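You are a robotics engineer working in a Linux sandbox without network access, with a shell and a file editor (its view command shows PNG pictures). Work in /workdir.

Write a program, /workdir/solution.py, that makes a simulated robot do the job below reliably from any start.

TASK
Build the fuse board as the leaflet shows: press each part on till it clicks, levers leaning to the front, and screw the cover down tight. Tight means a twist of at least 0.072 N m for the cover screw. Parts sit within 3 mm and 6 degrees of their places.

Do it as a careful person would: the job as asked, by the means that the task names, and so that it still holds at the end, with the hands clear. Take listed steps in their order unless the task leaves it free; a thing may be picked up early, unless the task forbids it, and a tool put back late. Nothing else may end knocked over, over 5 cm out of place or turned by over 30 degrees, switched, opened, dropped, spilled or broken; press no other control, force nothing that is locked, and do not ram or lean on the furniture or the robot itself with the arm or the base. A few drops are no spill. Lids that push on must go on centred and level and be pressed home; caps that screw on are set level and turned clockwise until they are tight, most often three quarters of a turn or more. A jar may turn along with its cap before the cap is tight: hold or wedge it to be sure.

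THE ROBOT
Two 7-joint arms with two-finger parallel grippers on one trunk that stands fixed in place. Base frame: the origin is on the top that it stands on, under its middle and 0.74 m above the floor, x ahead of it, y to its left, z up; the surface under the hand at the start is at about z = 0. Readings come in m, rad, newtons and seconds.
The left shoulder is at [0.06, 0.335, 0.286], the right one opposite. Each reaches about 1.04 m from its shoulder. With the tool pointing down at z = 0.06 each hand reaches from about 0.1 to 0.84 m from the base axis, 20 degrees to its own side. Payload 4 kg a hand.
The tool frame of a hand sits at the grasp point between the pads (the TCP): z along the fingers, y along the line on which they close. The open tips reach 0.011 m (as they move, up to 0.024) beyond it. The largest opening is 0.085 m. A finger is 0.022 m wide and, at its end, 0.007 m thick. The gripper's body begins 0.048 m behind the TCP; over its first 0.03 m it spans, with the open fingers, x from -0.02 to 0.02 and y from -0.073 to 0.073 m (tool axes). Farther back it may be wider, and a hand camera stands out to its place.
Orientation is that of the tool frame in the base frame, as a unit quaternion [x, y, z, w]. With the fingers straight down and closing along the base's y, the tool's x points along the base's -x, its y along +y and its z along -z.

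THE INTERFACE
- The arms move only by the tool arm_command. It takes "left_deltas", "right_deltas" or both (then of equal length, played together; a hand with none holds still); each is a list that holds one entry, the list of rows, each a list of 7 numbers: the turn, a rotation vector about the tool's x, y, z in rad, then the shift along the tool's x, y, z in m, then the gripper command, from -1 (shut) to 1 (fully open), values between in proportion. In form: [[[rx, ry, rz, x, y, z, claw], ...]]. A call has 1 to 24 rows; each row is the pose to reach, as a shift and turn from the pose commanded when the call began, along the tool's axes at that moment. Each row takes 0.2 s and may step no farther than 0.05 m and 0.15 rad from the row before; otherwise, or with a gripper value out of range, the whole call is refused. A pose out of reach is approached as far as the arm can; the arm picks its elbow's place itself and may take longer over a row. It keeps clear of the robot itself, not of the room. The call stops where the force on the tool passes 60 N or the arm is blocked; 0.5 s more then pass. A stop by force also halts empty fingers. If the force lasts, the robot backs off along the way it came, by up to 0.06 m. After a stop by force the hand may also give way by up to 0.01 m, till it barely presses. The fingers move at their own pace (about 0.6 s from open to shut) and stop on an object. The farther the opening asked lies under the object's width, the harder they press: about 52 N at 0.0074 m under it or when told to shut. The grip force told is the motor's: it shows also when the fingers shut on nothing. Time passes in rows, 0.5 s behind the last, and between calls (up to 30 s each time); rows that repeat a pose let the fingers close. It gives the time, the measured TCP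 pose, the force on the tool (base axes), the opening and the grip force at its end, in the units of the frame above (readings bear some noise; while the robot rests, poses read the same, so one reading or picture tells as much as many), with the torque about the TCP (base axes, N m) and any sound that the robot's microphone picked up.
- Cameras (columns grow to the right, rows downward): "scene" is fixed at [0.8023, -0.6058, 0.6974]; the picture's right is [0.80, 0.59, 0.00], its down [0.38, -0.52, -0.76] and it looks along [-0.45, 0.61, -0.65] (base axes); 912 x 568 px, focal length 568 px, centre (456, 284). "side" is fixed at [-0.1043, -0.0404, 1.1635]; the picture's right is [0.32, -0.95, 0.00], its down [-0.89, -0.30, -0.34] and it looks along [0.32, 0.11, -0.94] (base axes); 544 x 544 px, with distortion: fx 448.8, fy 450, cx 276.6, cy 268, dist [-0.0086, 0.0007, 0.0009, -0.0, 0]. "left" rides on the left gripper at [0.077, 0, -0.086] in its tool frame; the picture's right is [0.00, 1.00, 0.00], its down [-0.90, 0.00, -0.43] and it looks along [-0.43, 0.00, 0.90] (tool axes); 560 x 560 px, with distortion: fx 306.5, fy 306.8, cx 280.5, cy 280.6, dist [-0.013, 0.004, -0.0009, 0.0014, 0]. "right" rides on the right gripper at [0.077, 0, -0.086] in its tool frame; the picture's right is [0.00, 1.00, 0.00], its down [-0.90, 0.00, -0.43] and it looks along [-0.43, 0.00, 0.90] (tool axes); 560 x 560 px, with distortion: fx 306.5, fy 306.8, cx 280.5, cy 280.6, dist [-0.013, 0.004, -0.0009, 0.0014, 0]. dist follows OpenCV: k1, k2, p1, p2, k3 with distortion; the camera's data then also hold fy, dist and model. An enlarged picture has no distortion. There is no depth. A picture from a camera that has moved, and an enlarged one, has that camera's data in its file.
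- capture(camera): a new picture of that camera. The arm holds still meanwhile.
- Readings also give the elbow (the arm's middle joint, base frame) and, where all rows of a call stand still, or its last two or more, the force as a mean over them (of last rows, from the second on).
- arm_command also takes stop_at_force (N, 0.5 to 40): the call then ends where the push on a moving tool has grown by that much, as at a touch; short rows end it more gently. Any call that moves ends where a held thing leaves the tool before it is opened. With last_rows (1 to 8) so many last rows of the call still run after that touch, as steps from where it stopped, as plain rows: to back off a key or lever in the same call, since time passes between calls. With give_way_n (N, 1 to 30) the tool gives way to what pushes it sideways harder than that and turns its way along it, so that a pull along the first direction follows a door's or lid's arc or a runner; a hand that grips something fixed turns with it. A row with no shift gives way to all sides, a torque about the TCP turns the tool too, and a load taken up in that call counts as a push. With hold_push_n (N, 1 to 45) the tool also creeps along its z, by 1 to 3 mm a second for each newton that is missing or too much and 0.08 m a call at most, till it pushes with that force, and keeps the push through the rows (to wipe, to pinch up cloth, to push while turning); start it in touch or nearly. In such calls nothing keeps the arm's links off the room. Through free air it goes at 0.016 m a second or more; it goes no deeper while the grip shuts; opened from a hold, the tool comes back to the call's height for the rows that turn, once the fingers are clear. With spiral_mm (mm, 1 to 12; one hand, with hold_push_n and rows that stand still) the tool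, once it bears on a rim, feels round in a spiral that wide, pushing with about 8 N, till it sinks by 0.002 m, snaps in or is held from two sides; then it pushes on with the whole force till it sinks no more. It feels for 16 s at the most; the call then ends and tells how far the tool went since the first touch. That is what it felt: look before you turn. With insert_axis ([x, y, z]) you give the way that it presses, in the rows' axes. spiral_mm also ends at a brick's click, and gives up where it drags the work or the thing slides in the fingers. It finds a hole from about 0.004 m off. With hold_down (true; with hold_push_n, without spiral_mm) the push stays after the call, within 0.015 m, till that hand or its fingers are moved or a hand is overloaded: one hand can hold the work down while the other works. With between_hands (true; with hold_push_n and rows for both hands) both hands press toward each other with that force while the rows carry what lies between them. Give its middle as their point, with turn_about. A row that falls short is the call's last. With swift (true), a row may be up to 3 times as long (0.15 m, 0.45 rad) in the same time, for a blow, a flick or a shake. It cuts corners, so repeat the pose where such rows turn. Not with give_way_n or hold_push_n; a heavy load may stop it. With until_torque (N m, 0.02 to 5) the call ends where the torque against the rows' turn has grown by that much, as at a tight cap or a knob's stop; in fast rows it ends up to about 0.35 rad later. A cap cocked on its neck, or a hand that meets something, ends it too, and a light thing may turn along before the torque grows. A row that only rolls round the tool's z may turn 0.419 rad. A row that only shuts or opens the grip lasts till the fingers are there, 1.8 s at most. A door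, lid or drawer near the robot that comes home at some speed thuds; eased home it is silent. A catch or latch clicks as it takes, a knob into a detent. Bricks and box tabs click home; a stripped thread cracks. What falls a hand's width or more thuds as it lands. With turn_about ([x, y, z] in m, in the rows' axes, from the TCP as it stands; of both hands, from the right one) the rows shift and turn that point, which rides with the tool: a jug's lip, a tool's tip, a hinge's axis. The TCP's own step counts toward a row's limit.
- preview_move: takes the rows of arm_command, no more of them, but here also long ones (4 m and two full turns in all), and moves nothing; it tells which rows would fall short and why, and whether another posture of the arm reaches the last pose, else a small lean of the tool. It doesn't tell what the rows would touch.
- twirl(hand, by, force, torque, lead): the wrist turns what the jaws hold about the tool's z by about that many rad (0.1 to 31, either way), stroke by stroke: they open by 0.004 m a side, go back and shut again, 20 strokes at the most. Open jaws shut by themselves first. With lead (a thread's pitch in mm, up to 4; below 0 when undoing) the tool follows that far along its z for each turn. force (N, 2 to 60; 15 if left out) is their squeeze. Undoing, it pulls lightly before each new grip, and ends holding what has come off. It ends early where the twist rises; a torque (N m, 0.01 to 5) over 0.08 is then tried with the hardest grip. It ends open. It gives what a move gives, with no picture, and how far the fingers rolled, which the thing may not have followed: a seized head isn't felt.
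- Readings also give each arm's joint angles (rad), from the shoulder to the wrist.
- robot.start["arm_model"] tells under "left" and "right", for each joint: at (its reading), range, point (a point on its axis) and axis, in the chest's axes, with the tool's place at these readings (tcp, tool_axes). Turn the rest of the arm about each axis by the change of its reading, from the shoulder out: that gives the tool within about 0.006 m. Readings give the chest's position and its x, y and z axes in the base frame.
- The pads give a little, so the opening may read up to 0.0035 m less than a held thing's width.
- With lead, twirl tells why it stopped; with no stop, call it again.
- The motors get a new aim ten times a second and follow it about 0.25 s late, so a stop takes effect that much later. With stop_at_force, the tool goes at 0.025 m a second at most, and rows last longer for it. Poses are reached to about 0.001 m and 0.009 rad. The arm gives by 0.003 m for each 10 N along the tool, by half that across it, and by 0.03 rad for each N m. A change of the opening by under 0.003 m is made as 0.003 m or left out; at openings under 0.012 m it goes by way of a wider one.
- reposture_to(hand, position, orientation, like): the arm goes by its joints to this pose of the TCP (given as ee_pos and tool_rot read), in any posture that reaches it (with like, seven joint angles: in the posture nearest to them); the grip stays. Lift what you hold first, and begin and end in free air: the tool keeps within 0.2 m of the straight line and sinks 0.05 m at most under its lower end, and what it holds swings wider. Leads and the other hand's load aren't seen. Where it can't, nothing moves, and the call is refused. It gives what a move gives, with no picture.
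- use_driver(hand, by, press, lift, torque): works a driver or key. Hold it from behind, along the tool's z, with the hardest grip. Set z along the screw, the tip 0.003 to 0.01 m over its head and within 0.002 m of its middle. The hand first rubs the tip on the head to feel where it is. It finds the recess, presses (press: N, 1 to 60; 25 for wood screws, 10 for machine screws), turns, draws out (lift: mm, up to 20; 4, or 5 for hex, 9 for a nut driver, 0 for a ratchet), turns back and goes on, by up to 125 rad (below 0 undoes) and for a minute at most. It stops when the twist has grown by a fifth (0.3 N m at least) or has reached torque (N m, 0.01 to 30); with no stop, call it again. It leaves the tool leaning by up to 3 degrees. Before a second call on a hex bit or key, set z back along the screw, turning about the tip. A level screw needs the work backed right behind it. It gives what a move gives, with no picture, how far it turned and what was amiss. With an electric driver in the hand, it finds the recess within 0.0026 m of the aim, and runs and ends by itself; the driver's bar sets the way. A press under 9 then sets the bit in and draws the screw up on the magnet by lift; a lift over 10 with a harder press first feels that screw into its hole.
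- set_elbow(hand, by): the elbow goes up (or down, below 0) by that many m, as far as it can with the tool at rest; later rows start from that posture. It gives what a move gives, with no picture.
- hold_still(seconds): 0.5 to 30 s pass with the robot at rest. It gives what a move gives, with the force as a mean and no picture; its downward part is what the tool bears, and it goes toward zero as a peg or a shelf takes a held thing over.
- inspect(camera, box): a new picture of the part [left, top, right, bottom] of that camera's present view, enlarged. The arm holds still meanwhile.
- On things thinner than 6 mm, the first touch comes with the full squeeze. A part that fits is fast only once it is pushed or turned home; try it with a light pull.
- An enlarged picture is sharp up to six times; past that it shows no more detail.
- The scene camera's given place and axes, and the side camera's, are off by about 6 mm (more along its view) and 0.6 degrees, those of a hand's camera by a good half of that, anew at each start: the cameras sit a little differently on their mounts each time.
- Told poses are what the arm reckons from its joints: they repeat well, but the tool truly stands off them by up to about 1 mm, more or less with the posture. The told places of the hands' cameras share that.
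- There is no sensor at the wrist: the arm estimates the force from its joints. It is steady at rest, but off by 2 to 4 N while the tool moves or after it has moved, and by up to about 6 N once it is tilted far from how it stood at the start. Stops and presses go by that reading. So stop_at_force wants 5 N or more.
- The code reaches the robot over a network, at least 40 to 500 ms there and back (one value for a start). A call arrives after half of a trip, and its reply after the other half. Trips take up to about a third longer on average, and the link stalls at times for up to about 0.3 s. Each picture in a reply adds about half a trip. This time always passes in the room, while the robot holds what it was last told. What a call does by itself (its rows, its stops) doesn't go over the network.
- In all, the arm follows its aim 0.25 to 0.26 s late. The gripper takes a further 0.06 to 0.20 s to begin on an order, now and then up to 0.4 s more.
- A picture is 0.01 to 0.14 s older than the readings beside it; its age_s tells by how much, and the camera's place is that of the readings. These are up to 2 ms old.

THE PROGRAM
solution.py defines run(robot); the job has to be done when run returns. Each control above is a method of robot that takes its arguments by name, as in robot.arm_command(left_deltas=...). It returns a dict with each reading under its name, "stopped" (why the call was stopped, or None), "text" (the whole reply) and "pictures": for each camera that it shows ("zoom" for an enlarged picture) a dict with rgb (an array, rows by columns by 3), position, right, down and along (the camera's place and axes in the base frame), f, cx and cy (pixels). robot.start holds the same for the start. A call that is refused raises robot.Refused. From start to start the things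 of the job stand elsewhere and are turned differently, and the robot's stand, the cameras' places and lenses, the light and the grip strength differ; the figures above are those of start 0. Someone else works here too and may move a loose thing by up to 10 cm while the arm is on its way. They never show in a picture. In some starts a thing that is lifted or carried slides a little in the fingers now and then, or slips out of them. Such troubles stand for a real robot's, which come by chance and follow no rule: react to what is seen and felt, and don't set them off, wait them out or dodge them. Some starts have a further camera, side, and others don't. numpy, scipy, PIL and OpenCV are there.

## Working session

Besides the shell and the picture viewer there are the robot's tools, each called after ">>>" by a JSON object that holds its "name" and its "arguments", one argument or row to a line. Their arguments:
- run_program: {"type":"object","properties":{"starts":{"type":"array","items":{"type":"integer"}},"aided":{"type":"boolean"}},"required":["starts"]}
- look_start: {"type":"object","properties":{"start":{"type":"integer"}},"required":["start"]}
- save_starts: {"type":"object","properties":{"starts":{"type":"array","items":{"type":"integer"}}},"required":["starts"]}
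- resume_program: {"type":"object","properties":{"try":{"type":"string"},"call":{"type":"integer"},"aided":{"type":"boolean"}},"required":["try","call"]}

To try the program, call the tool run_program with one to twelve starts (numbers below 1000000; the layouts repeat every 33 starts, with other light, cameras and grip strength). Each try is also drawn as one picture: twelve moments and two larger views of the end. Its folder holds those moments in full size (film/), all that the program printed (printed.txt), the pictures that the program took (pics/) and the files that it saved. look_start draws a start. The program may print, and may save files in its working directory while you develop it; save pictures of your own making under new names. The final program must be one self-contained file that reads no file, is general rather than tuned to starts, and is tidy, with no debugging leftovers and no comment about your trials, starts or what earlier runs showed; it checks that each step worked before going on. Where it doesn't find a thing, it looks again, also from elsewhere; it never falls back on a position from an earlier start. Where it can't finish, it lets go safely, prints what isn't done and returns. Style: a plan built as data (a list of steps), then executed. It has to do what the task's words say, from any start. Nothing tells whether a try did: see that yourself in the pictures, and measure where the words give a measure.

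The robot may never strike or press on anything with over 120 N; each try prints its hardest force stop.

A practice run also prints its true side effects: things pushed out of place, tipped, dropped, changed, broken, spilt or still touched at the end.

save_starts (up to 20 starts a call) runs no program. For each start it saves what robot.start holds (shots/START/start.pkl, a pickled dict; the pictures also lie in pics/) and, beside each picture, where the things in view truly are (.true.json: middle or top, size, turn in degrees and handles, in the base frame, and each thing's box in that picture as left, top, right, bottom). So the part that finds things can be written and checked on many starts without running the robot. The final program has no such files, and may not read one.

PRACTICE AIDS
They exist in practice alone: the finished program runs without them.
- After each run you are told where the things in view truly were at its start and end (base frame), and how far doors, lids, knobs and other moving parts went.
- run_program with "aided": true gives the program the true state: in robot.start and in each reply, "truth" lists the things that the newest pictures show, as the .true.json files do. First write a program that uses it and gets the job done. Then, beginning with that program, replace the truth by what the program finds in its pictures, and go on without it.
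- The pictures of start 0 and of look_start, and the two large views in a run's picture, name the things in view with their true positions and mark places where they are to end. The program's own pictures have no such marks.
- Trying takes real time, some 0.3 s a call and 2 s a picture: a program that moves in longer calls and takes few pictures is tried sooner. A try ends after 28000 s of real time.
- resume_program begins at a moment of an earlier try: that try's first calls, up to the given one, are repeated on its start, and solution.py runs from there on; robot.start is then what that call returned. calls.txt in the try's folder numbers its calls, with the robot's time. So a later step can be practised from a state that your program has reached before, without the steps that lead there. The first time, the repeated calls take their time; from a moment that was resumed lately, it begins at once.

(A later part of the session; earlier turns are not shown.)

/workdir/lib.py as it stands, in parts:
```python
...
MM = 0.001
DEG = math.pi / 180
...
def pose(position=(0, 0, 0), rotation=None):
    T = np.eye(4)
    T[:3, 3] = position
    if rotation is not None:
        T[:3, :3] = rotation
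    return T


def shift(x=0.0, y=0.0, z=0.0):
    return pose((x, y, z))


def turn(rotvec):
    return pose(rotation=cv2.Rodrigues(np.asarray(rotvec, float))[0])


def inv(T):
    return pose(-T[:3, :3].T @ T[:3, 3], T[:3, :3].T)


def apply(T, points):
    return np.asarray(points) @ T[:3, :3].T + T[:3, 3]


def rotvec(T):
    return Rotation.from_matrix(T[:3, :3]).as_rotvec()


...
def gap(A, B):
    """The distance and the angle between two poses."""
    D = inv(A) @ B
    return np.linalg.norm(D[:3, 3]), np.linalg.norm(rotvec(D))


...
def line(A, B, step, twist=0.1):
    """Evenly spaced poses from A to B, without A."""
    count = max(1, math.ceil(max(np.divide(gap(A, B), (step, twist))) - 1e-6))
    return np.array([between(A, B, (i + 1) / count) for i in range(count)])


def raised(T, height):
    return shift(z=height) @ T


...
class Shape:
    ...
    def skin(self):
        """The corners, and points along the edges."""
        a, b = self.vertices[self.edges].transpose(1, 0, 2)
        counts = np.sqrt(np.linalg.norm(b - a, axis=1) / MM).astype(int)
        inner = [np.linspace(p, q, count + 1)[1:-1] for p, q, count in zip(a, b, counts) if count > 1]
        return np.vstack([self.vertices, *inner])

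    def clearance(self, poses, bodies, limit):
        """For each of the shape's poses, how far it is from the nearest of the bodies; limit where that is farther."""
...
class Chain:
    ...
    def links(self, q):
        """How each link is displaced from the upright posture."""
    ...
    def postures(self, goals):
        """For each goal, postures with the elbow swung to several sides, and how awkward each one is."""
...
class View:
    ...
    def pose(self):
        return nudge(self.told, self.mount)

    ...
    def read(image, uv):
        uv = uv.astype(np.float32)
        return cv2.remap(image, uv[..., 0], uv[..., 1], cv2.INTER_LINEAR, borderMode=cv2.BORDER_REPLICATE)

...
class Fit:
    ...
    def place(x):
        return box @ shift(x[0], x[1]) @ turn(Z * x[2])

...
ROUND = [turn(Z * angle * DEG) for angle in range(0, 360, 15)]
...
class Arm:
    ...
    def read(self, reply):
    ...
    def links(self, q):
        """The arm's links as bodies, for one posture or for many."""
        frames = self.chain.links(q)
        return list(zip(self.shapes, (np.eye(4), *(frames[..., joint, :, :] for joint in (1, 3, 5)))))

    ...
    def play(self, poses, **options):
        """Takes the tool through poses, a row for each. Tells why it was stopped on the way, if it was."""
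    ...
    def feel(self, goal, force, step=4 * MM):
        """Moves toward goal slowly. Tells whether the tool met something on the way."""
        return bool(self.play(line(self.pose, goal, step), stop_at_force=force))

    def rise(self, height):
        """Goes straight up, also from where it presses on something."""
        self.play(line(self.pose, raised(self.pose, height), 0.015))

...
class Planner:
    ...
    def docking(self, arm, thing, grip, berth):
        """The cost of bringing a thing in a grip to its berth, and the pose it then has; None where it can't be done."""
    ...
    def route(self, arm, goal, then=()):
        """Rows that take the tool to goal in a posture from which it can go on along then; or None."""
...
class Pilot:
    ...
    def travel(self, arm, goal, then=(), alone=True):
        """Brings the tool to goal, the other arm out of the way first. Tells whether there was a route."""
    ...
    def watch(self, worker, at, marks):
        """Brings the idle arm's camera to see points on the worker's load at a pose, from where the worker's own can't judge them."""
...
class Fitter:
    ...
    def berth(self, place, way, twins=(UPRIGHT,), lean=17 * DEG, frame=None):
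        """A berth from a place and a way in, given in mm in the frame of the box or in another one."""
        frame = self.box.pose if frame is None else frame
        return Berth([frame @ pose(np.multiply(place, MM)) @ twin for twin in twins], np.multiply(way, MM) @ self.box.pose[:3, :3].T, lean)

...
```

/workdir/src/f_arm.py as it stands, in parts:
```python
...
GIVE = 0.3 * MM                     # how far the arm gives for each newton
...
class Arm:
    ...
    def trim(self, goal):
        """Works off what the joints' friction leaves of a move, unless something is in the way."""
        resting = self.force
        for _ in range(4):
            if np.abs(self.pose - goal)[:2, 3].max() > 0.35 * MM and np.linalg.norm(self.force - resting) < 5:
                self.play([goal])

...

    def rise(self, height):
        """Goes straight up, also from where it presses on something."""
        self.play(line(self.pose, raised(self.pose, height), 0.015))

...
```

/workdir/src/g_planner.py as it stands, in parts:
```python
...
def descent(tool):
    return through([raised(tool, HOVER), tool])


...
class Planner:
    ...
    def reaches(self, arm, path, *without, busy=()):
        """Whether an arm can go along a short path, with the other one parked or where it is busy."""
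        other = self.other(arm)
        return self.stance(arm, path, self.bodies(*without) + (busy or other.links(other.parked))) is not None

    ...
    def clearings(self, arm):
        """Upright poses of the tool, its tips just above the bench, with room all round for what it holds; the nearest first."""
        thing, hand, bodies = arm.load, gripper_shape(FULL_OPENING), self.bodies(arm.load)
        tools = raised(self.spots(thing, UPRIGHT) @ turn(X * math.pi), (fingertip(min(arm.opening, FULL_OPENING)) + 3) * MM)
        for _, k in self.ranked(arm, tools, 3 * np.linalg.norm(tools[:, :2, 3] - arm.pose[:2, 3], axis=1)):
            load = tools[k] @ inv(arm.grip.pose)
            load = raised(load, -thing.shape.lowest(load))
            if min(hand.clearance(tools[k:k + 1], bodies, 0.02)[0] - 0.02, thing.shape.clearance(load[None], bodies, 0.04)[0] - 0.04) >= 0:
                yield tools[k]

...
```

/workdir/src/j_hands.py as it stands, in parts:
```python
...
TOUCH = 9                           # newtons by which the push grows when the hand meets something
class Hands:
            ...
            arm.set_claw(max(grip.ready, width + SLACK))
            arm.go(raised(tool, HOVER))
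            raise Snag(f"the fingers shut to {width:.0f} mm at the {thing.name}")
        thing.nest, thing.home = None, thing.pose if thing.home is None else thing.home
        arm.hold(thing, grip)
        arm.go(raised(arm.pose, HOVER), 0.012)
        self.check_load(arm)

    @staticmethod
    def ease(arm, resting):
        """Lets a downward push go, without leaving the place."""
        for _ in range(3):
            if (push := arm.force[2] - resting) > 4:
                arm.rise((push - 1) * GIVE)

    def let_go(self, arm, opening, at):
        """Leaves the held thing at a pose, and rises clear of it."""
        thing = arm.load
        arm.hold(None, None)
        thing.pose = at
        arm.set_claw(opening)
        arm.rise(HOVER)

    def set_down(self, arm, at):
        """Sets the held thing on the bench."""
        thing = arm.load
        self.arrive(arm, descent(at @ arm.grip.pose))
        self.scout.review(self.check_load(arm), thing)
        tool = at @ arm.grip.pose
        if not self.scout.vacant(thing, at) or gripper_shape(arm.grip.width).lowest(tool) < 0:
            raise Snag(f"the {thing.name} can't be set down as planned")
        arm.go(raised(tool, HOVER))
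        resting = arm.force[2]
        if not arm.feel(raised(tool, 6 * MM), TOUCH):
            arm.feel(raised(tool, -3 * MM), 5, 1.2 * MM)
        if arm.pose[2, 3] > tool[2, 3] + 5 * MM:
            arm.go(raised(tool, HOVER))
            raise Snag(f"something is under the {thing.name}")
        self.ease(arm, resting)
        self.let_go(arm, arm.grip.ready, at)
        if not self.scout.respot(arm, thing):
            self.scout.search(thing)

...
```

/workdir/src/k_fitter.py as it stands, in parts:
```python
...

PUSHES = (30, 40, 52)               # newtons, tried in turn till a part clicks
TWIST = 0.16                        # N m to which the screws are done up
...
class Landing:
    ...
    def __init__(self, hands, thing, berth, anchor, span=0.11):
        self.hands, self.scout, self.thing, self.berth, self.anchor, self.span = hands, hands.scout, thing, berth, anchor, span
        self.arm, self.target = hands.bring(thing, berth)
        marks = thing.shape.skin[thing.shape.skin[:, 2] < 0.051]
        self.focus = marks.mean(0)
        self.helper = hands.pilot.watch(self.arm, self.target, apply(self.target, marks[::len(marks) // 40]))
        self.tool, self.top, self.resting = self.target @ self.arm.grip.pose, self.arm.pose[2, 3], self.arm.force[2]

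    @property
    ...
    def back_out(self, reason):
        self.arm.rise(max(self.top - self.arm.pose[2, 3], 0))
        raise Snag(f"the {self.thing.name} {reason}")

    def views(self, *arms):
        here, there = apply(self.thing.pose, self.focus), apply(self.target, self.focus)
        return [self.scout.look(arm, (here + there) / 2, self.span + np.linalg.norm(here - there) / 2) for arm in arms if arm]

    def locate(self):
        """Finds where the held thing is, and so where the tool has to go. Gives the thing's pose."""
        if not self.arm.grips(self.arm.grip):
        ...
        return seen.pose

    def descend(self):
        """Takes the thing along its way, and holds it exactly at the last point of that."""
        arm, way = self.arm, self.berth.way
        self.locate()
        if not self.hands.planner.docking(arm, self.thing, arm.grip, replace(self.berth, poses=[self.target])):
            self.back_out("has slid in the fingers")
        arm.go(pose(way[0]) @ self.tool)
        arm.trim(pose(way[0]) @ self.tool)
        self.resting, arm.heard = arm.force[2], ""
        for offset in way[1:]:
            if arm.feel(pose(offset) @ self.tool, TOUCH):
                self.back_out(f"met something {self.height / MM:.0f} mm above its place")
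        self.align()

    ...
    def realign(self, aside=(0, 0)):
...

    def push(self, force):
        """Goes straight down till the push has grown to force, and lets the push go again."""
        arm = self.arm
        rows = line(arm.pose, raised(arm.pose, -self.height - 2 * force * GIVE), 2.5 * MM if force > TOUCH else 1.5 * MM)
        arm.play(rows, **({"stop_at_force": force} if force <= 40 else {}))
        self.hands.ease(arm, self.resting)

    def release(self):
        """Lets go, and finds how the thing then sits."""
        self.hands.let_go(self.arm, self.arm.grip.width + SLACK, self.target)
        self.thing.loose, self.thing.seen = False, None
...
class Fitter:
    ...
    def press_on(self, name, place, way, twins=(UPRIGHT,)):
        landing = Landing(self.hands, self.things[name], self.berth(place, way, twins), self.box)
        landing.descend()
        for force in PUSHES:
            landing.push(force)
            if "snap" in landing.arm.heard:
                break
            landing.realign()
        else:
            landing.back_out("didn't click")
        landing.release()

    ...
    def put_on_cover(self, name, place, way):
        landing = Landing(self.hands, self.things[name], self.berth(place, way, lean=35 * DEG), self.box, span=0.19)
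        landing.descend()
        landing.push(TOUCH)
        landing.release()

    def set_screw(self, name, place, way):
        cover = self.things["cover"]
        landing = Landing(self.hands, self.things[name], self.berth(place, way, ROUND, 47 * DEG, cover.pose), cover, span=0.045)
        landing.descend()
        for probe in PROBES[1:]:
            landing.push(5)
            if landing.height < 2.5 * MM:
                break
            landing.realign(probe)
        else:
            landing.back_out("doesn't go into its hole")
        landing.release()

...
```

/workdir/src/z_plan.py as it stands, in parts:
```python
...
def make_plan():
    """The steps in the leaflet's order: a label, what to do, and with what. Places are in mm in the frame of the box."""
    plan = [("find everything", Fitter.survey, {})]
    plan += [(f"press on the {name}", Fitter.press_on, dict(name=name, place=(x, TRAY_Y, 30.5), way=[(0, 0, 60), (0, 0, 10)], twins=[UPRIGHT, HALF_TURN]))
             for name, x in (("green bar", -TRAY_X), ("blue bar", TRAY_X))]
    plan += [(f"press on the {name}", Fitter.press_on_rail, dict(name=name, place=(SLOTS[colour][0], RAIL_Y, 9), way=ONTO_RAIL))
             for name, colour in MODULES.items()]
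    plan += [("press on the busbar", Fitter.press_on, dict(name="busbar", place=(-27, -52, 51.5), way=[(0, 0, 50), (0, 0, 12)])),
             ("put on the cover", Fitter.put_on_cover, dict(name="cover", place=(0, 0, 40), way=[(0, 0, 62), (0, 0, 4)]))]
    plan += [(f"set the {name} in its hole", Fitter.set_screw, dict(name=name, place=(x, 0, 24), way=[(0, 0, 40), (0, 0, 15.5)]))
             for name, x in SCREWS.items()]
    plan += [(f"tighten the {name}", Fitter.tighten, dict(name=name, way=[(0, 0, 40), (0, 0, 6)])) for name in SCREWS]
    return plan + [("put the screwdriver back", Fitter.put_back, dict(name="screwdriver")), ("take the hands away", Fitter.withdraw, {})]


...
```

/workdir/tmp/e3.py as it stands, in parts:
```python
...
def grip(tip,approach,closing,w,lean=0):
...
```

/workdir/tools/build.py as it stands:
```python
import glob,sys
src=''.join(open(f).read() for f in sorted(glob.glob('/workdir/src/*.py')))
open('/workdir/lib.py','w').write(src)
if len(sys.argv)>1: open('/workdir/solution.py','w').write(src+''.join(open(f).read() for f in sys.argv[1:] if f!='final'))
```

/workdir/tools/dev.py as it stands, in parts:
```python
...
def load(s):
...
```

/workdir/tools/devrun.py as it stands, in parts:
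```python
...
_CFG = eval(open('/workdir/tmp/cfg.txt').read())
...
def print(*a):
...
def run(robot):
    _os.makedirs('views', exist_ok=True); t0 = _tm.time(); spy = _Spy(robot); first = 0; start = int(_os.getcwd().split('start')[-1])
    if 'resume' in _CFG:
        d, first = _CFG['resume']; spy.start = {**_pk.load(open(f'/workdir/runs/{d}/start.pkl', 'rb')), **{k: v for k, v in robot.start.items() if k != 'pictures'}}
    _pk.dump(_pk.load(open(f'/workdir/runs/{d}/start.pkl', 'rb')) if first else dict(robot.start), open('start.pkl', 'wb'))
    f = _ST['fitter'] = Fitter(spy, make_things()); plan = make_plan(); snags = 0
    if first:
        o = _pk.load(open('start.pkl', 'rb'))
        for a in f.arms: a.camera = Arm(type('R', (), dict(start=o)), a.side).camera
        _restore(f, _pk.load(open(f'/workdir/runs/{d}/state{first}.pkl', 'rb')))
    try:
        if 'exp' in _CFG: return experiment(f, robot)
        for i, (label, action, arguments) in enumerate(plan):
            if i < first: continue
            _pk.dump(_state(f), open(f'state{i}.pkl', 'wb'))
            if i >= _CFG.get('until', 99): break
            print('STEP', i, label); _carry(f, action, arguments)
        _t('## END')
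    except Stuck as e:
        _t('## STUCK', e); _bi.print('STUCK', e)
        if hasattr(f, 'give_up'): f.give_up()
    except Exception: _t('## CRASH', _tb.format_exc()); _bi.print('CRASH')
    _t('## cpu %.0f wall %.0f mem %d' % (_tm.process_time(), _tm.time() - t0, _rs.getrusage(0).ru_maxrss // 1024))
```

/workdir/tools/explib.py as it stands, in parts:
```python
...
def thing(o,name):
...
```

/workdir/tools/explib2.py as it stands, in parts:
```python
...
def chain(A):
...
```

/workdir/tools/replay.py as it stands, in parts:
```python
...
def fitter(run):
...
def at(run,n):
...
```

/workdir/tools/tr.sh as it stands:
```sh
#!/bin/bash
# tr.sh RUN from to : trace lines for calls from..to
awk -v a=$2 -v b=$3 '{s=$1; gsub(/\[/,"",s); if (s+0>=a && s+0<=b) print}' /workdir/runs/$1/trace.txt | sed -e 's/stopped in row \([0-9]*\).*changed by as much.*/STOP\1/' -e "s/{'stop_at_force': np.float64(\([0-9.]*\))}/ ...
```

```bash
cd /workdir; W=200 tools/tr.sh 027_start0 240 262; cat tmp/a3.py; cat > tmp/a7.py <<'EOF'
import sys; sys.path.insert(0,'/workdir/tools')
from replay import *
f,arm,view,T=at('027_start0',144); P=f.planner; t=arm.load
cover=f.things['cover']
b=f.berth((-123,0,24),[(0,0,40),(0,0,15.5)],ROUND,47*DEG,cover.pose)
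d=P.docking(arm,t,arm.grip,b); print(d)
path=b.path(d[1]@arm.grip.pose)
print(P.route(arm,path[0],path) is None, P.route(arm,path[0]) is None)
print(arm.chain.postures(path[:1]))
EOF
python tmp/a7.py
```

```text
[240 544s] l mv 11 [555. 344.9 389. ] F [-1. -0.5 -0.2] op 85.1 g 0.0 q [0.2 0.5 0.1 1. 0.2 1.7 -1. ]
[241 546s] l mv 8 [622. 448. 535.6] F [-0.4 1.2 -1.3] op 85.1 g 0.1 q [-0.2 0.2 0. 1. -0. 1.3 -0. ]
[242 550s] r mv 12 [408.2 -14.4 147.6] F [-0.7 3.1 -2.7] op 60.1 g 0.1 q [0. 0.9 -0.8 1.4 0.2 1.2 -0.6]
[243 553s] r mv 14 [492.4 -140.1 83.9] F [-0.3 1.3 -0.4] op 60.1 g 0.0 q [-0.4 1. -0.6 1.6 -0.2 1. -1.1]
[243 553s] approach 0.4s ('right', 45, 0.81, 45)
[244 553s] look right 24
[244 553s] find 0.6s earth leakage trip:0.75@[479.4 -109.7 17.8]
[245 556s] r mv 1 [493.7 -140.1 84.9] F [1.5 0.9 -3.9] op 60.1 g 0.0
[246 559s] r mv 16 saf9 [493.9 -140.1 25. ] F [-1.7 0.7 -1.3] op 60.1 g 0.1
[247 562s] r mv 2 [493.9 -140.3 25.3] F [-1.8 -0.1 -3. ] op 44.9 g 51.4
[248 563s] r mv 5 [493.3 -140.6 85.5] F [0. 0.9 -4.4] op 44.9 g 51.5
[249 563s] look right 25
[249 563s] in hand 4.5s earth leakage trip support 0.33 [-4.7 0.6 2.1] [-0.2 -2.7 0.2]
[250 569s] r mv 2 [493.7 -140.7 85.2] F [0.3 1.9 -4.6] op 0.0 g 37.0 stopped in row 1 (right hand): the held thing left the tool; the commanded pose is now the measured one
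[250 569s] ## the earth leakage trip can't be made out in the hand
[251 570s] l mv 2 [622. 448.2 535.3] F [-0.3 1.2 -1.2] op 85.1 g 0.1
[252 571s] r mv 2 [493.7 -140.7 85.2] F [0.2 1.9 -4.6] op 0.0 g 36.3
[253 573s] r mv 2 [493.7 -140.7 85.1] F [0. 1.9 -4.7] op 85.1 g 0.1
[254 576s] r mv 12 [439.7 -144.5 237.7] F [-0.7 -0.3 -2. ] op 85.1 g 0.0 q [-0.2 0.5 -0.9 1.7 0.3 1.1 -0.5]
[255 578s] r mv 4 [426. -146.2 275.5] F [0.3 -2.1 -2.1] op 85.1 g 0.0
[256 578s] look right 26
[256 578s] find 0.7s earth leakage trip:0.88@[494.9 -123.1 17.8]
[257 583s] r mv 12 [471.3 -153.1 148.2] F [0.4 0.1 -0.5] op 60.1 g 0.1 q [-0.4 0.7 -0.7 1.8 -0.1 0.9 -0.9]
[258 585s] r mv 7 [495.6 -156.7 85.3] F [-0.6 1.9 0.5] op 60.1 g 0.0 q [-0.6 0.9 -0.7 1.9 -0.5 0.6 -1.1]
[258 585s] approach 0.2s ('right', 45, 0.81, 45)
[259 585s] look right 27
[259 585s] find 0.6s earth leakage trip:0.72@[495.1 -123.5 17.8]
[260 587s] r mv 1 [494.5 -157.4 84.4] F [-0.8 3.3 0. ] op 60.1 g 0.0
[261 591s] r mv 15 saf9 [493.9 -156.6 25.3] F [-0.1 0.2 -0.6] op 60.1 g 0.0
[262 592s] r mv 2 [493.7 -156.7 25.5] F [-0.4 0.4 -0.6] op 44.9 g 51.5
import sys; sys.path.insert(0,'/workdir/tools')
from replay import *
ims=[]
for a in sys.argv[1:]:
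    run,n=a.split(':'); f,arm,v,T=at(run,int(n)); t=arm.load
    print(f.scout.sense_load(arm,v), arm.mount*1000)
    ims.append(draw(v,[(t.shape,t.pose)],2,(t.middle+0.0*Z,300)))
ims+=[ims[0]*0]*(len(ims)%2)
cv2.imwrite('tmp/o.png',np.vstack([np.hstack(ims[i:i+2]) for i in range(0,len(ims),2)]))
(np.float64(0.29986989174634104), array([[-0.5 , -0.86, -0.  ,  0.31],
       [ 0.86, -0.5 ,  0.  ,  0.31],
       [-0.  , -0.  ,  1.  ,  0.06],
       [ 0.  ,  0.  ,  0.  ,  1.  ]]))
False False
(array([[[ 1.09,  0.94,  0.  ,  0.93, -0.24,  1.14,  1.1 ],
        [ 1.25,  0.96,  0.42,  0.93, -0.61,  1.22,  1.27],
        [ 0.93,  0.96, -0.42,  0.93,  0.14,  1.13,  0.9 ],
        [ 1.38,  1.04,  0.81,  0.93, -0.95,  1.34,  1.4 ],
        [ 0.8 ,  1.04, -0.81,  0.93,  0.52,  1.19,  0.72],
        [ 1.46,  1.15,  1.17,  0.93, -1.26,  1.5 ,  1.48],
        [ 0.72,  1.15, -1.17,  0.93,  0.86,  1.3 ,  0.57],
        [ 1.49,  1.28,  1.5 ,  0.93, -1.56,  1.68,  1.51],
        [ 0.69,  1.28, -1.5 ,  0.93,  1.18,  1.46,  0.48],
        [-2.05, -0.94, -3.14,  0.93, -0.24,  1.14,  1.1 ],
        [-1.89, -0.96, -2.73,  0.93, -0.61,  1.22,  1.27],
        [-2.21, -0.96,  2.73,  0.93,  0.14,  1.13,  0.9 ],
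        [-1.76, -1.04, -2.33,  0.93, -0.95,  1.34,  1.4 ],
        [-2.34, -1.04,  2.33,  0.93,  0.52,  1.19,  0.72],
        [-1.68, -1.15, -1.97,  0.93, -1.26,  1.5 ,  1.48],
        [-2.42, -1.15,  1.97,  0.93,  0.86,  1.3 ,  0.57],
        [-1.65, -1.28, -1.64,  0.93, -1.56,  1.68,  1.51],
        [-2.46, -1.28,  1.64,  0.93,  1.18,  1.46,  0.48],
        [ 1.09,  0.94,  0.  ,  0.93,  2.9 , -1.14, -2.05],
        [ 1.25,  0.96,  0.42,  0.93,  2.53, -1.22, -1.87],
        [ 0.93,  0.96, -0.42,  0.93, -3.  , -1.13, -2.24],
        [ 1.38,  1.04,  0.81,  0.93,  2.19, -1.34, -1.74],
        [ 0.8 ,  1.04, -0.81,  0.93, -2.63, -1.19, -2.43],
        [ 1.46,  1.15,  1.17,  0.93,  1.88, -1.5 , -1.66],
        [ 0.72,  1.15, -1.17,  0.93, -2.28, -1.3 , -2.57],
        [ 1.49,  1.28,  1.5 ,  0.93,  1.58, -1.68, -1.63],
        [ 0.69,  1.28, -1.5 ,  0.93, -1.96, -1.46, -2.67],
        [-2.05, -0.94, -3.14,  0.93,  2.9 , -1.14, -2.05],
        [-1.89, -0.96, -2.73,  0.93,  2.53, -1.22, -1.87],
        [-2.21, -0.96,  2.73,  0.93, -3.  , -1.13, -2.24],
        [-1.76, -1.04, -2.33,  0.93,  2.19, -1.34, -1.74],
        [-2.34, -1.04,  2.33,  0.93, -2.63, -1.19, -2.43],
        [-1.68, -1.15, -1.97,  0.93,  1.88, -1.5 , -1.66],
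        [-2.42, -1.15,  1.97,  0.93, -2.28, -1.3 , -2.57],
        [-1.65, -1.28, -1.64,  0.93,  1.58, -1.68, -1.63],
        [-2.46, -1.28,  1.64,  0.93, -1.96, -1.46, -2.67]]]), array([[0.05, 0.26, 0.08, 0.63, 0.31, 1.11, 0.67, 1.7 , 1.12,  inf, 4.14, 4.82, 3.07, 4.3 , 2.41, 4.  , 2.08, 3.71, 1.79, 1.16,  inf, 1.22, 1.33, 1.4 , 1.34, 1.71, 1.54,  inf,
        5.04,  inf, 3.65, 5.32, 2.71, 4.67, 2.09, 4.13]]))
```

```bash
cd /workdir; cat > tmp/x2.py <<'EOF'
def experiment(f, robot):
    log=[]
    for side,xy,yaw,lean in ((1,(0.3,-0.15),0,0),(1,(0.45,-0.05),90,0),(1,(0.25,-0.3),45,15),(1,(0.6,-0.2),-60,0),(0,(0.38,0.5),0,0),(0,(0.45,0.0),60,0)):
        a=f.arms[side]; a.claw=0
        T=pose((*xy,0.06))@turn(Z*yaw*DEG)@turn(Y*(180+lean)*DEG)
        if not f.pilot.travel(a,T): continue
        a.feel(raised(T,-0.05),6); a.play([a.pose]); rec=[(a.q,a.pose,a.force,np.zeros(3),np.array(robot.hold_still(seconds=0.5)[a.side+'_wrist_torque']))]
        P0=a.pose.copy(); tot=np.zeros(3)
        for d in ((0,0,-8),(0,0,-8),(2,0,0),(-4,0,0),(2,2,0),(0,-4,0),(0,2,0),(0,0,8),(0,0,8)):
            d=np.array(d)*MM; tot=tot+d
            o=a.read(robot.arm_command(**{a.side+'_deltas':[[[0,0,0,*(P0[:3,:3].T@d),-1]]*3]}))
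            rec.append((a.q,a.pose,a.force,tot,np.array(o[a.side+'_wrist_torque'])))
        _bi.print(side,xy,rec[2][2],(rec[2][1]-P0)[:3,3]*1000)
        log.append((side,rec)); a.rise(0.05)
    _pk.dump(log,open('stiff.pkl','wb'))
EOF
echo "dict(exp=1,resume=('027_start0',14))" > tmp/cfg.txt; python tools/build.py tools/devrun.py tmp/x2.py; wc -l runs/027_start0/calls.txt; tail -2 runs/027_start0/calls.txt; python -c "
import pickle;print(pickle.load(open('runs/027_start0/state14.pkl','rb'))['calls'])"
```

```text
651 runs/027_start0/calls.txt
650 1302.0 s arm_command
651 1303.9 s arm_command
638
```

>>> {"name": "resume_program", "arguments": {
  "try": "027_start0",
  "call": 638,
  "aided": true
}}

```text
start 0: the program ran to its end; ended at 1405 s after 86 calls; force stops 3, the hardest at 68 N; side effects: none; picture: runs/028_start0/film.png
truly, at the start (base frame, m): fuse board cover middle [0.384, 0.505, 0.025], turned 88.0 degrees; blank module middle [0.442, -0.008, 0.036], turned -65.0 degrees; green breaker middle [0.142, -0.018, 0.041], turned -115.0 degrees; yellow breaker middle [0.206, -0.271, 0.041], turned -95.0 degrees; grey breaker middle [0.24, -0.212, 0.041], turned -66.0 degrees; blue breaker middle [0.255, -0.07, 0.041], turned -110.0 degrees; purple breaker middle [0.279, -0.138, 0.041], turned -84.0 degrees; earth leakage trip middle [0.479, -0.109, 0.018], turned -103.0 degrees; surge module middle [0.431, -0.243, 0.037], turned -104.0 degrees; main isolator middle [0.451, -0.336, 0.018], turned -152.0 degrees; busbar middle [0.157, 0.599, 0.01], turned -113.0 degrees; green terminal bar middle [0.267, -0.368, 0.008], turned -2.0 degrees; blue terminal bar middle [0.016, -0.146, 0.008], turned -44.0 degrees; cover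 screw middle [0.225, 0.442, 0.016], turned -90.0 degrees; cover screw middle [0.225, 0.398, 0.016], turned -90.0 degrees; green screwdriver middle [0.478, 0.198, 0.015], turned -91.0 degrees
truly, at the end (base frame, m): fuse board cover middle [0.397, 0.341, 0.07], turned -178.0 degrees; blank module middle [0.441, -0.007, 0.036], turned -65.0 degrees; green breaker middle [0.276, 0.265, 0.052], turned -93.0 degrees; yellow breaker middle [0.194, -0.269, 0.041], turned -94.0 degrees; grey breaker middle [0.301, 0.221, 0.051], turned -90.0 degrees; blue breaker middle [0.306, 0.203, 0.056], turned -90.0 degrees; purple breaker middle [0.305, 0.185, 0.05], turned -90.0 degrees; earth leakage trip middle [0.494, -0.138, 0.018], turned -104.0 degrees; surge module middle [0.306, 0.132, 0.049], turned -90.0 degrees; main isolator middle [0.305, 0.104, 0.05], turned -90.0 degrees; busbar middle [0.142, 0.397, 0.01], turned 6.0 degrees; green terminal bar middle [0.381, 0.243, 0.043], turned 90.0 degrees; blue terminal bar middle [0.381, 0.127, 0.043], turned 91.0 degrees; green screwdriver middle [0.478, 0.198, 0.015], turned -91.0 degrees; leaflet middle [0.635, 0.287, 0.133], turned -97.0 degrees
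1 (0.3, -0.15) [-3.7 -3.8 48.7] [ 0.   0.  -0.1]
1 (0.45, -0.05) [-10.1  -5.4  33.6] [ 0.  -0.2 -0.1]
1 (0.25, -0.3) [ 1.5 -2.8  0.3] [  0.1  -0.4 -11.8]
1 (0.6, -0.2) [-9.2 -4.6 29.1] [ 0.1  0.1 -0.1]
0 (0.38, 0.5) [-6.2 -5.4 41. ] [ 0.1  0.1 -0.1]
CRASH
```

```bash
cd /workdir; head -8 runs/027_start0/trace.txt | cut -c1-200; sed -n 133,139p runs/027_start0/calls.txt; for n in 140 171 208 239 250 256 303; do echo $(sed -n ${n}p runs/027_start0/calls.txt) "|" $(sed -n ${n}p runs/028_start0/calls.txt); done; tail -12 runs/028_start0/trace.txt | cut -c1-200; ls runs/028_start0
```

```text
[135 0s] ## STEP 3 press on the isolator
[135 0s]   route 2.2s NONE
[135 0s]   route 1.7s 40
[136 319s]   l mv 11  [274.8 136.7 289.9] F [1.6 0.2 0.1] op 84.7 g 0.0 q [ 1.1  0.3 -0.1  1.8  0.4  1.6  1.8]
[137 322s]   l mv 11  [174.8 193.5 416.6] F [ 0.2  0.1 -0.3] op 84.7 g 0.0 q [ 1.  -0.2  0.1  1.7  0.   1.8  0.8]
[138 326s]   l mv 12  [508.7 284.3 491.2] F [0.1 0.9 0.3] op 84.7 g 0.0 q [0.5 0.1 0.4 1.2 0.  1.5 0.3]
[139 328s]   l mv 6  [622.7 448.8 536.2] F [ 0.6 -0.5 -0.4] op 84.7 g 0.1
[140 332s]   r mv 13  [ 452.1 -111.6  125.1] F [ 0.8 -0.3 -1.4] op 60.5 g 0.2 q [-0.1  0.6 -0.5  1.8 -0.2  0.8  0. ]
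133 309.7 s arm_command
134 310.1 s inspect
135 310.5 s inspect
136 319.4 s arm_command
137 322.4 s arm_command
138 326.3 s arm_command
139 328.3 s arm_command
140 331.9 s arm_command | 140 331.9 s arm_command
171 404.9 s capture | 171 404.9 s capture
208 489.6 s inspect | 208 488.8 s inspect
239 539.5 s inspect | 239 538.1 s inspect
250 568.7 s arm_command | 250 568.0 s arm_command
256 578.0 s capture | 256 577.5 s capture
303 661.7 s inspect | 303 661.5 s inspect
           ~~~~~~~~~~~~~~^^^^^
  File "solution.py", line 1370, in travel
    if self.drive(arm, goal, then):
       ~~~~~~~~~~^^^^^^^^^^^^^^^^^
  File "solution.py", line 1347, in drive
    arm.run(rows)
    ~~~~~~~^^^^^^
  File "solution.py", line 964, in run
    raise Snag(f"the {self.side} arm was stopped: {stopped}")
<run_path>.Snag: the left arm was stopped: stopped in row 13 (left hand): the force on the tool passed its limit at 67 N (the readings are from after the stop); the commanded pose is now the measured 

[674 1405s] ## cpu 2 wall 124 mem 261
calls.txt
film
film.png
pics
printed.txt
solution.py
start.pkl
trace.txt
views
```

```bash
cd /workdir; cat > tmp/x2.py <<'EOF'
def experiment(f, robot):
    log=[]
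    for side,xy,yaw,lean in ((1,(81,-10),0,0),(1,(-80,-10),180,0),(1,(0,-10),90,15),(0,(-80,-10),0,0),(0,(81,-10),180,0),(0,(0,-10),-90,15)):
        a=f.arms[side]; a.claw=0
        T=f.box.pose@pose(np.array((*xy,70))*MM)@turn(Z*yaw*DEG)@turn(Y*(180+lean)*DEG)
        if not f.pilot.travel(a,T): continue
        a.feel(raised(T,-0.05),6); a.play([a.pose]); rec=[(a.q,a.pose,a.force,np.zeros(3),np.array(robot.hold_still(seconds=0.5)[a.side+'_wrist_torque']))]
        P0=a.pose.copy(); tot=np.zeros(3)
        for d in ((0,0,-7),(0,0,-7),(2,0,0),(-4,0,0),(2,2,0),(0,-4,0),(0,2,0),(0,0,7),(0,0,7)):
            d=np.array(d)*MM; tot=tot+d
            o=a.read(robot.arm_command(**{a.side+'_deltas':[[[0,0,0,*(P0[:3,:3].T@d),-1]]*3]}))
            rec.append((a.q,a.pose,a.force,tot,np.array(o[a.side+'_wrist_torque'])))
        _bi.print(side,xy,rec[2][2],(rec[2][1]-P0)[:3,3]*1000)
        log.append((side,rec)); a.rise(0.07)
        _pk.dump(log,open('stiff.pkl','wb'))
EOF
python - <<'EOF'
p='/workdir/tools/devrun.py'; s=open(p).read()
s=s.replace("            if i < first: continue\n","            if i < first or i not in _CFG.get('steps', range(99)): continue\n")
open(p,'w').write(s)
EOF
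echo "dict(exp=1,resume=('025_start0',1))" > tmp/cfg.txt; python tools/build.py tools/devrun.py tmp/x2.py;  python -c "
import pickle;print(pickle.load(open('runs/025_start0/state1.pkl','rb'))['calls'])"
```

```text
43
```

>>> {"name": "resume_program", "arguments": {
  "try": "025_start0",
  "call": 43,
  "aided": true
}}

```text
start 0: the program ran to its end; ended at 267 s after 84 calls; force stops 0; side effects: none; picture: runs/029_start0/film.png
truly, at the start (base frame, m): fuse board cover middle [0.384, 0.505, 0.025], turned 88.0 degrees; blank module middle [0.442, -0.008, 0.036], turned -65.0 degrees; green breaker middle [0.142, -0.018, 0.041], turned -115.0 degrees; yellow breaker middle [0.206, -0.271, 0.041], turned -95.0 degrees; grey breaker middle [0.24, -0.212, 0.041], turned -66.0 degrees; blue breaker middle [0.255, -0.07, 0.041], turned -110.0 degrees; purple breaker middle [0.279, -0.138, 0.041], turned -84.0 degrees; earth leakage trip middle [0.479, -0.109, 0.018], turned -103.0 degrees; surge module middle [0.431, -0.243, 0.037], turned -104.0 degrees; main isolator middle [0.451, -0.336, 0.018], turned -152.0 degrees; busbar middle [0.157, 0.599, 0.01], turned -113.0 degrees; green terminal bar middle [0.267, -0.368, 0.008], turned -2.0 degrees; blue terminal bar middle [0.016, -0.146, 0.008], turned -44.0 degrees; cover screw middle [0.225, 0.442, 0.016], turned -90.0 degrees; cover screw middle [0.225, 0.398, 0.016], turned -90.0 degrees; green screwdriver middle [0.478, 0.198, 0.015], turned -91.0 degrees
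truly, at the end (base frame, m): fuse board cover middle [0.384, 0.505, 0.025], turned 88.0 degrees; blank module middle [0.442, -0.008, 0.036], turned -65.0 degrees; green breaker middle [0.142, -0.018, 0.041], turned -115.0 degrees; yellow breaker middle [0.206, -0.271, 0.041], turned -95.0 degrees; grey breaker middle [0.24, -0.212, 0.041], turned -66.0 degrees; blue breaker middle [0.255, -0.07, 0.041], turned -110.0 degrees; purple breaker middle [0.279, -0.138, 0.041], turned -84.0 degrees; earth leakage trip middle [0.479, -0.109, 0.018], turned -103.0 degrees; surge module middle [0.431, -0.243, 0.037], turned -104.0 degrees; main isolator middle [0.451, -0.336, 0.018], turned -152.0 degrees; busbar middle [0.157, 0.599, 0.01], turned -113.0 degrees; green terminal bar middle [0.267, -0.368, 0.008], turned -2.0 degrees; blue terminal bar middle [0.016, -0.146, 0.008], turned -44.0 degrees; cover screw middle [0.225, 0.442, 0.016], turned -90.0 degrees; cover screw middle [0.225, 0.398, 0.016], turned -90.0 degrees
1 (81, -10) [ -3.6 -11.   26.6] [-0.1  0.  -0.1]
1 (-80, -10) [ -2.7 -11.6  20.9] [ 0.   0.  -0.1]
1 (0, -10) [ -2.6 -11.1  22.8] [-0.1  0.  -0.1]
0 (-80, -10) [-5.3  1.7 46.8] [-0.1  0.  -0.1]
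0 (81, -10) [-5.4  5.2 37.1] [-0.1  0.  -0.1]
```

```bash
cd /workdir; cat > tmp/a7.py <<'EOF'
import sys; sys.path.insert(0,'/workdir/tools')
from replay import *
from scipy.optimize import nnls
f=fitter('029_start0'); log=pickle.load(open('runs/029_start0/stiff.pkl','rb'))
def jac(ch,q):
    L=ch.links(q); T=L[6]@ch.tip; ax=np.einsum('ijk,ik->ij',L[:,:3,:3],ch.axes); p=np.einsum('ijk,ik->ij',L[:,:3,:3],ch.points)+L[:,:3,3]
    return np.hstack([np.cross(ax,T[:3,3]-p),ax]).T
A=[];b=[]
for side,rec in log:
    ch=f.arms[side].chain; q0,P0,F0,_,M0=rec[0]
    for q,P,F,tot,M in rec[1:-1]:
        J=jac(ch,q); W=np.r_[F-F0,M-M0]; e=np.r_[P[:3,3]-P0[:3,3]-tot,rotvec(P@inv(P0))]
        w=np.r_[1,1,1,.3,.3,.3]*1000
        A.append((J*(J.T@W))*w[:,None]); b.append(e*w)
c,r=nnls(np.vstack(A),np.concatenate(b)); print(1/np.maximum(c,1e-9),r/np.sqrt(len(A)*6))
np.set_printoptions(precision=1)
for side,rec in log:
    ch=f.arms[side].chain; q,P,F,tot,M=rec[2]; J=jac(ch,q); C=J@np.diag(c)@J.T
    print(side,q,'F',F-rec[0][2],'M',M,'pred F',np.linalg.solve(C,np.r_[0,0,.014,0,0,0])[:3],'point',np.linalg.solve(C[:3,:3],[0,0,.014]),'sag/30N',C[:,2]*30*1000,rotvec(P@inv(rec[0][1]))*1000)
EOF
python tmp/a7.py
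```

```text
[1.58e+03 4.48e+02 5.07e+02 1.00e+09 2.08e+02 1.50e+02 7.15e+01] 2.2475794844594934
1 [ 0.5  1.  -1.   1.6  1.   1.  -0.2] F [-3.5 -8.4 27.6] M [0.1 0.1 0. ] pred F [ 56322.9 101551.4  14756.5] point [ -6.7 -11.9  33.9] sag/30N [  1.7   7.6  15.4  24.3 -19.3   6.9] [ 0.  -2.8  0. ]
1 [ 1.1  1.1 -0.3  1.   0.3  1.1 -2.9] F [-3.6 -9.7 21.1] M [-0.1  0.3 -0. ] pred F [22048.7 54418.3  5661.5] point [-3.  -7.9 18.4] sag/30N [  3.1  10.2  27.7  39.3 -17.2   2. ] [ 1.4 -1.4  0. ]
1 [ 0.6  1.3 -1.2  1.2  0.9  1.3  1.6] F [-2.9 -8.6 23.9] M [ 0.1  0.3 -0. ] pred F [149919.5 239491.7  25415.2] point [-0.4 -7.9 22.3] sag/30N [-1.3  9.  22.  31.2 -7.5  2.4] [-0. -4.  0.]
0 [ 0.4  0.5  0.2  2.5 -0.5  0.2 -1.3] F [-3.9  1.8 44.3] M [ 0.2 -0.   0.1] pred F [ 81447.2 -23080.7  19319. ] point [-42.3  48.2 154.6] sag/30N [  4.   -1.4   4.2  -6.5 -15.7   0.8] [-0.  -5.7  0. ]
0 [ 0.5  0.6 -0.3  2.2  0.4  0.4  0.4] F [-5.1  4.6 36.4] M [0.1 0.1 0.2] pred F [ 48028.9 -45495.1  12953.7] point [-22.1   9.3  74.9] sag/30N [  4.   -3.6   7.2 -12.5 -18.2  -2.3] [ 1.4 -4.2  0. ]
```

```bash
cd /workdir; cat >> tmp/a7.py <<'EOF'
print()
for side,rec in log:
    q0,P0,F0,_,M0=rec[0]
    print(side,P0[:3,3]*1000, f.arms[side].chain.shoulder*1000)
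    for q,P,F,tot,M in rec[1:]: print('  ',tot*1000,F-F0,(M-M0)*10,(P-P0)[:3,3]*1000,rotvec(P@inv(P0))*1000)
EOF
python tmp/a7.py | tail -51 | sed 's/  */ /g'
```

```text
1 [305.1 104.7 38.4] [ 60.1 -330.1 285.7]
 [ 0. 0. -7.] [-1.7 -4.3 13.9] [-0.8 0.6 -0.2] [-0.1 0. -0.1] [ 0. -2.8 0. ]
 [ 0. 0. -14.] [-3.5 -8.4 27.6] [-2. 0.9 -0.5] [-0.1 0. -0.1] [ 0. -2.8 0. ]
 [ 2. 0. -14.] [-5.2 -8.7 28. ] [-1.6 1.4 -0.5] [ 0. 0. -0.1] [ 0. -2.8 0. ]
 [ -2. 0. -14.] [-0.3 -7.3 27. ] [-1.9 0.4 0.3] [-0.2 0. -0.1] [ 0. -8.5 0. ]
 [ 0. 2. -14.] [ -3.9 -11.4 28.6] [-1.3 1.2 -0.2] [-0.1 0. -0.1] [-1.4 -4.2 0. ]
 [ 0. -2. -14.] [-3.3 -4.7 26.5] [-2.2 1.2 -0.4] [-0.1 0. -0.1] [ 1.4 -4.2 0. ]
 [ 0. 0. -14.] [-3.4 -8.7 27.7] [-1.6 1. -0.3] [-0.1 0. -0.1] [ 0. -5.7 1.4]
 [ 0. 0. -7.] [-1.8 -4.3 14. ] [-0.9 0.6 0. ] [ 0. 0. -0.1] [ 0. -2.8 1.4]
 [0. 0. 0.] [0.1 0.2 0. ] [0. 0.2 0.1] [0. 0. 0.] [ 0. -2.8 0. ]
1 [305.6 265.2 38.5] [ 60.1 -330.1 285.7]
 [ 0. 0. -7.] [-1.7 -5. 10.3] [-0.6 0.5 0.1] [ 0. 0. -0.1] [ 1.4 -1.4 0. ]
 [ 0. 0. -14.] [-3.6 -9.7 21.1] [-2.2 1. 0.1] [ 0. 0. -0.1] [ 1.4 -1.4 0. ]
 [ 2. 0. -14.] [-4.9 -9.8 21.2] [-1.9 1.3 -0.1] [ 0.1 0. -0.1] [ 1.4 1.4 -0. ]
 [ -2. 0. -14.] [-1.3 -8.4 20.3] [-2.2 0.3 0.6] [-0.1 0. -0.1] [ 1.4 -4.2 0. ]
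 [ 0. 2. -14.] [ -4. -12.6 21.2] [-0.4 1.3 -0.4] [ 0.3 1. -0.3] [0. 0. 0.]
 [ 0. -2. -14.] [-2.7 -4.7 18.7] [-1.2 1.2 -0.4] [ 0.2 0.9 -0.3] [ 4.2 -1.4 0. ]
 [ 0. 0. -14.] [-3.5 -7.5 19.6] [-0.9 1.3 -0.5] [ 0.3 0.9 -0.3] [ 4.2 -1.4 0. ]
 [ 0. 0. -7.] [-1.6 -2.6 9.1] [ 0.2 0.7 -0.5] [ 0.3 0.9 -0.3] [ 4.2 -1.4 0. ]
 [0. 0. 0.] [-1. 0. -1.3] [ 0.7 -0.6 -0.1] [-0.1 -0.2 -0.1] [0. 0. 0.]
1 [305.7 185.6 40.6] [ 60.1 -330.1 285.7]
 [ 0. 0. -7.] [-1.4 -4.3 11.9] [-0.9 0.1 -0.3] [ 0. 0. -0.1] [-0. -2. 0.]
 [ 0. 0. -14.] [-2.9 -8.6 23.9] [-1.9 -0.2 -0.4] [-0.1 0. -0.1] [-0. -4. 0.]
 [ 2. 0. -14.] [-4.6 -8.5 24. ] [-2. 0.1 -0.6] [ 0. 0. -0.1] [-1.7 0. 2.2]
 [ -2. 0. -14.] [-0.2 -6.9 23.6] [-1.8 -0.9 -0.1] [-0.2 0. -0.1] [ 2. -6. -0.2]
 [ 0. 2. -14.] [ -2.9 -13.3 25.9] [-2.4 -0.5 -0.9] [-0.1 0.2 -0.1] [-6.2 -4. -1.2]
 [ 0. -2. -14.] [-0.9 -2.5 21.9] [-1.1 -0.2 0.1] [-0.1 -0.2 -0.1] [ 7.9 -6. -1. ]
 [ 0. 0. -14.] [-2.5 -8.4 24.2] [-1.4 -1. -0.2] [-0.1 0. -0.1] [-0. -4. 0.]
 [ 0. 0. -7.] [-1. -4.2 12.3] [-0.4 -0.9 0.1] [ 0. 0.1 -0.1] [-0. -2. 0.]
 [0. 0. 0.] [0. 0.6 0.6] [-1.5 -0.3 0.3] [-0.1 0. 0. ] [-2. 0. 0.3]
0 [306.1 264.8 38.2] [ 59.9 329.9 285.7]
 [ 0. 0. -7.] [-2. 0.6 22.2] [ 0.9 0.6 -0.4] [ 0. 0. -0.1] [-0. -2.8 0. ]
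 [ 0. 0. -14.] [-3.9 1.8 44.3] [ 2.1 1.3 -0.6] [-0.1 0. -0.1] [-0. -5.7 0. ]
 [ 2. 0. -14.] [-5.7 2.3 44.8] [ 2.1 1.5 -0.3] [ 0. 0. -0.1] [-0. -2.8 0. ]
 [ -2. 0. -14.] [-1.7 3. 43.7] [ 2. 0.9 -0.7] [-0.2 0. -0.1] [ -0. -11.3 0. ]
 [ 0. 2. -14.] [-3.8 -4.2 43.8] [2.1 0.7 0.3] [-0.1 0.1 -0.1] [-1.4 -7.1 0. ]
 [ 0. -2. -14.] [-3.6 5.6 44.5] [ 1.9 0.8 -1.2] [-0.1 0. -0.1] [ 1.4 -7.1 1.4]
 [ 0. 0. -14.] [-4. 2. 44.4] [ 2. 1. -0.4] [-0.1 0. -0.1] [-0. -5.7 1.4]
 [ 0. 0. -7.] [-2. 0.8 22.4] [0.6 0.6 0.1] [ 0. 0. -0.1] [-0. -2.8 1.4]
 [0. 0. 0.] [ 0.7 -0.3 -0.3] [ 0.3 0.6 -0.7] [0.1 0.1 0. ] [-1.4 -1.4 0. ]
0 [305.7 104.6 38.3] [ 59.9 329.9 285.7]
 [ 0. 0. -7.] [-2.7 2.1 18.2] [1.3 0.9 0.1] [ 0. 0. -0.1] [ 1.4 -1.4 0. ]
 [ 0. 0. -14.] [-5.1 4.6 36.4] [2. 1.4 0.4] [-0.1 0. -0.1] [ 1.4 -4.2 0. ]
 [ 2. 0. -14.] [-7.6 4.4 37.1] [1.5 1.7 0.7] [ 0. 0. -0.1] [ 1.4 -1.4 -1.4]
 [ -2. 0. -14.] [-0.9 6.5 35.8] [2.6 0.5 0.7] [-0.2 -0.1 -0.1] [ 1.4 -7.1 0. ]
 [ 0. 2. -14.] [-4.9 1.1 35.7] [2.8 1.6 1.5] [-0.1 0. -0.1] [-0. -5.7 0. ]
 [ 0. -2. -14.] [-5.2 8.2 37.5] [1.7 1.3 0.7] [ 0. -0.1 -0.1] [ 2.8 -2.8 -1.4]
 [ 0. 0. -14.] [-5.2 4.6 36.6] [2.1 1.2 1.3] [-0.1 -0.1 -0.1] [ 1.4 -4.2 -1.4]
 [ 0. 0. -7.] [-2.7 2.3 18.3] [1.6 0.8 0.8] [ 0. 0. -0.1] [-0. -2.8 -1.4]
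 [0. 0. 0.] [-0.4 0.1 0.1] [0.7 0.2 0.6] [-0.1 0. 0. ] [-1.4 -1.4 -1.4]
```

```bash
cd /workdir; python - <<'EOF'
def sub(p,*pairs):
    p='/workdir/'+p; s=open(p).read()
    for a,b in pairs:
        assert s.count(a)==1,(p,a,s.count(a)); s=s.replace(a,b)
    open(p,'w').write(s)
open('/workdir/tools/ed.py','w').write('''def sub(p,*pairs):
    p='/workdir/'+p; s=open(p).read()
    for a,b in pairs:
        assert s.count(a)==1,(p,a,s.count(a)); s=s.replace(a,b)
    open(p,'w').write(s)
''')
sub('src/f_arm.py',('''    def rise(self, height):''','''    def bear(self, push, resting):
        """Shifts the aim so that the force on the tool, over what it read at rest, comes nearer to a push straight down."""
        self.play([pose((self.force - resting - push * Z) * GIVE) @ self.pose])

    def ease(self, resting):
        """Lets a downward push go, without leaving the place."""
        for _ in range(6):
            if self.force[2] - resting[2] > 4:
                self.bear(0, resting)

    def rise(self, height):'''))
sub('src/j_hands.py',('''    @staticmethod
    def ease(arm, resting):
        """Lets a downward push go, without leaving the place."""
        for _ in range(3):
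            if (push := arm.force[2] - resting) > 4:
                arm.rise((push - 1) * GIVE)

''',''),('''        resting = arm.force[2]
        if not arm.feel''','''        resting = arm.force
        if not arm.feel'''),('''        self.ease(arm, resting)
        self.let_go(arm, arm.grip.ready, at)''','''        arm.ease(resting)
        self.let_go(arm, arm.grip.ready, at)'''),('''                resting = arm.force[2]
                arm.feel(tool, 6)
                self.ease(arm, resting)''','''                resting = arm.force
                arm.feel(tool, 6)
                arm.ease(resting)'''))
sub('src/g_planner.py',('''            if min(hand.clearance(tools[k:k + 1], bodies, 0.02)[0] - 0.02, thing.shape.clearance(load[None], bodies, 0.04)[0] - 0.04) >= 0:
                yield tools[k]''','''            if hand.clearance(tools[k:k + 1], bodies, 0.02)[0] >= 0.02 and thing.shape.clearance(load[None], bodies, 0.04)[0] >= 0.04 \\
                    and self.reaches(arm, descent(tools[k]), thing):
                yield tools[k]'''))
sub('src/k_fitter.py',
('''PUSHES = (30, 40, 52)               # newtons, tried in turn till a part clicks''','''HARDEST_PUSH = 52                   # newtons'''),
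('''        marks = thing.shape.skin[thing.shape.skin[:, 2] < 0.051]
        self.focus = marks.mean(0)
        self.helper = hands.pilot.watch(self.arm, self.target, apply(self.target, marks[::len(marks) // 40]))
        self.tool, self.top, self.resting = self.target @ self.arm.grip.pose, self.arm.pose[2, 3], self.arm.force[2]
''','''        foot = thing.shape.skin[thing.shape.skin[:, 2] < 0.051]
        self.marks = foot[::len(foot) // 40]
        self.helper = hands.pilot.watch(self.arm, self.target, apply(self.target, self.marks))
        self.tool, self.top, self.resting = self.target @ self.arm.grip.pose, self.arm.pose[2, 3], self.arm.force
'''),
('''        here, there = apply(self.thing.pose, self.focus), apply(self.target, self.focus)''','''        here, there = (apply(T, self.marks.mean(0)) for T in (self.thing.pose, self.target))'''),
('''self.resting, arm.heard = arm.force[2], ""''','''arm.heard = ""'''),
('''            self.locate()
            goal = shift(*aside) @ pose(self.berth.way[-1]) @ self.tool
            distance, angle = gap(arm.pose, goal)
            if distance > 7 * MM or angle > 5 * DEG:
                self.back_out("has slid in the fingers")
            if np.abs(goal - arm.pose)[:2, 3].max() < 0.45 * MM and angle < 0.8 * DEG:
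                break
            arm.play([goal])
            arm.trim(goal)
''','''            offset = shift(*aside) @ pose(self.berth.way[-1])
            errors = np.abs(apply(self.locate(), self.marks) - apply(offset @ self.target, self.marks)).max(0)
            if errors.max() > 9 * MM:
                self.back_out("has slid in the fingers")
            if np.all(errors < (0.6 * MM, 0.6 * MM, 2 * MM)):
                break
            arm.play([offset @ self.tool])
            arm.trim(offset @ self.tool)
        self.resting = arm.force
'''),
('''    def push(self, force):
        """Goes straight down till the push has grown to force, and lets the push go again."""
        arm = self.arm
        rows = line(arm.pose, raised(arm.pose, -self.height - 2 * force * GIVE), 2.5 * MM if force > TOUCH else 1.5 * MM)
        arm.play(rows, **({"stop_at_force": force} if force <= 40 else {}))
        self.hands.ease(arm, self.resting)

    def release(self):
        """Lets go, and finds how the thing then sits."""
''','''    def touch(self, force=7, depth=5 * MM):
        """Goes straight down till it touches, aiming no lower than depth under the place."""
        self.arm.feel(raised(self.arm.pose, -self.height - depth), force, 1.5 * MM)

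    def press(self):
        """Pushes straight down, ever harder, till there is a click. Tells whether there was one."""
        arm = self.arm
        self.touch()
        for push in range(15, 2 * HARDEST_PUSH, 7):
            if "snap" in arm.heard or arm.force[2] - self.resting[2] > HARDEST_PUSH:
                break
            arm.bear(min(push, HARDEST_PUSH + 6), self.resting)
        arm.ease(self.resting)
        return "snap" in arm.heard

    def release(self):
        """Lets go, and finds how the thing then sits."""
        self.arm.ease(self.resting)
'''),
('''        for force in PUSHES:
            landing.push(force)
            if "snap" in landing.arm.heard:
                break
            landing.realign()
        else:
            landing.back_out("didn't click")
''','''        if not landing.press():
            landing.back_out("didn't click")
'''),
('''landing.push(TOUCH)''','''landing.touch(TOUCH)'''),
('''            landing.push(5)
            if landing.height < 2.5 * MM:''','''            landing.touch(5, 3.5 * MM)
            if landing.height < MM:'''))
sub('src/z_plan.py',("place=(x, 0, 24), way=[(0, 0, 40), (0, 0, 15.5)]","place=(x, 0, 28), way=[(0, 0, 40), (0, 0, 11.5)]"))
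EOF
echo "dict(resume=('025_start0',1),steps=[13,14,15,16])" > tmp/cfg.txt; python tools/build.py tools/devrun.py
```

```text
(no output)
```

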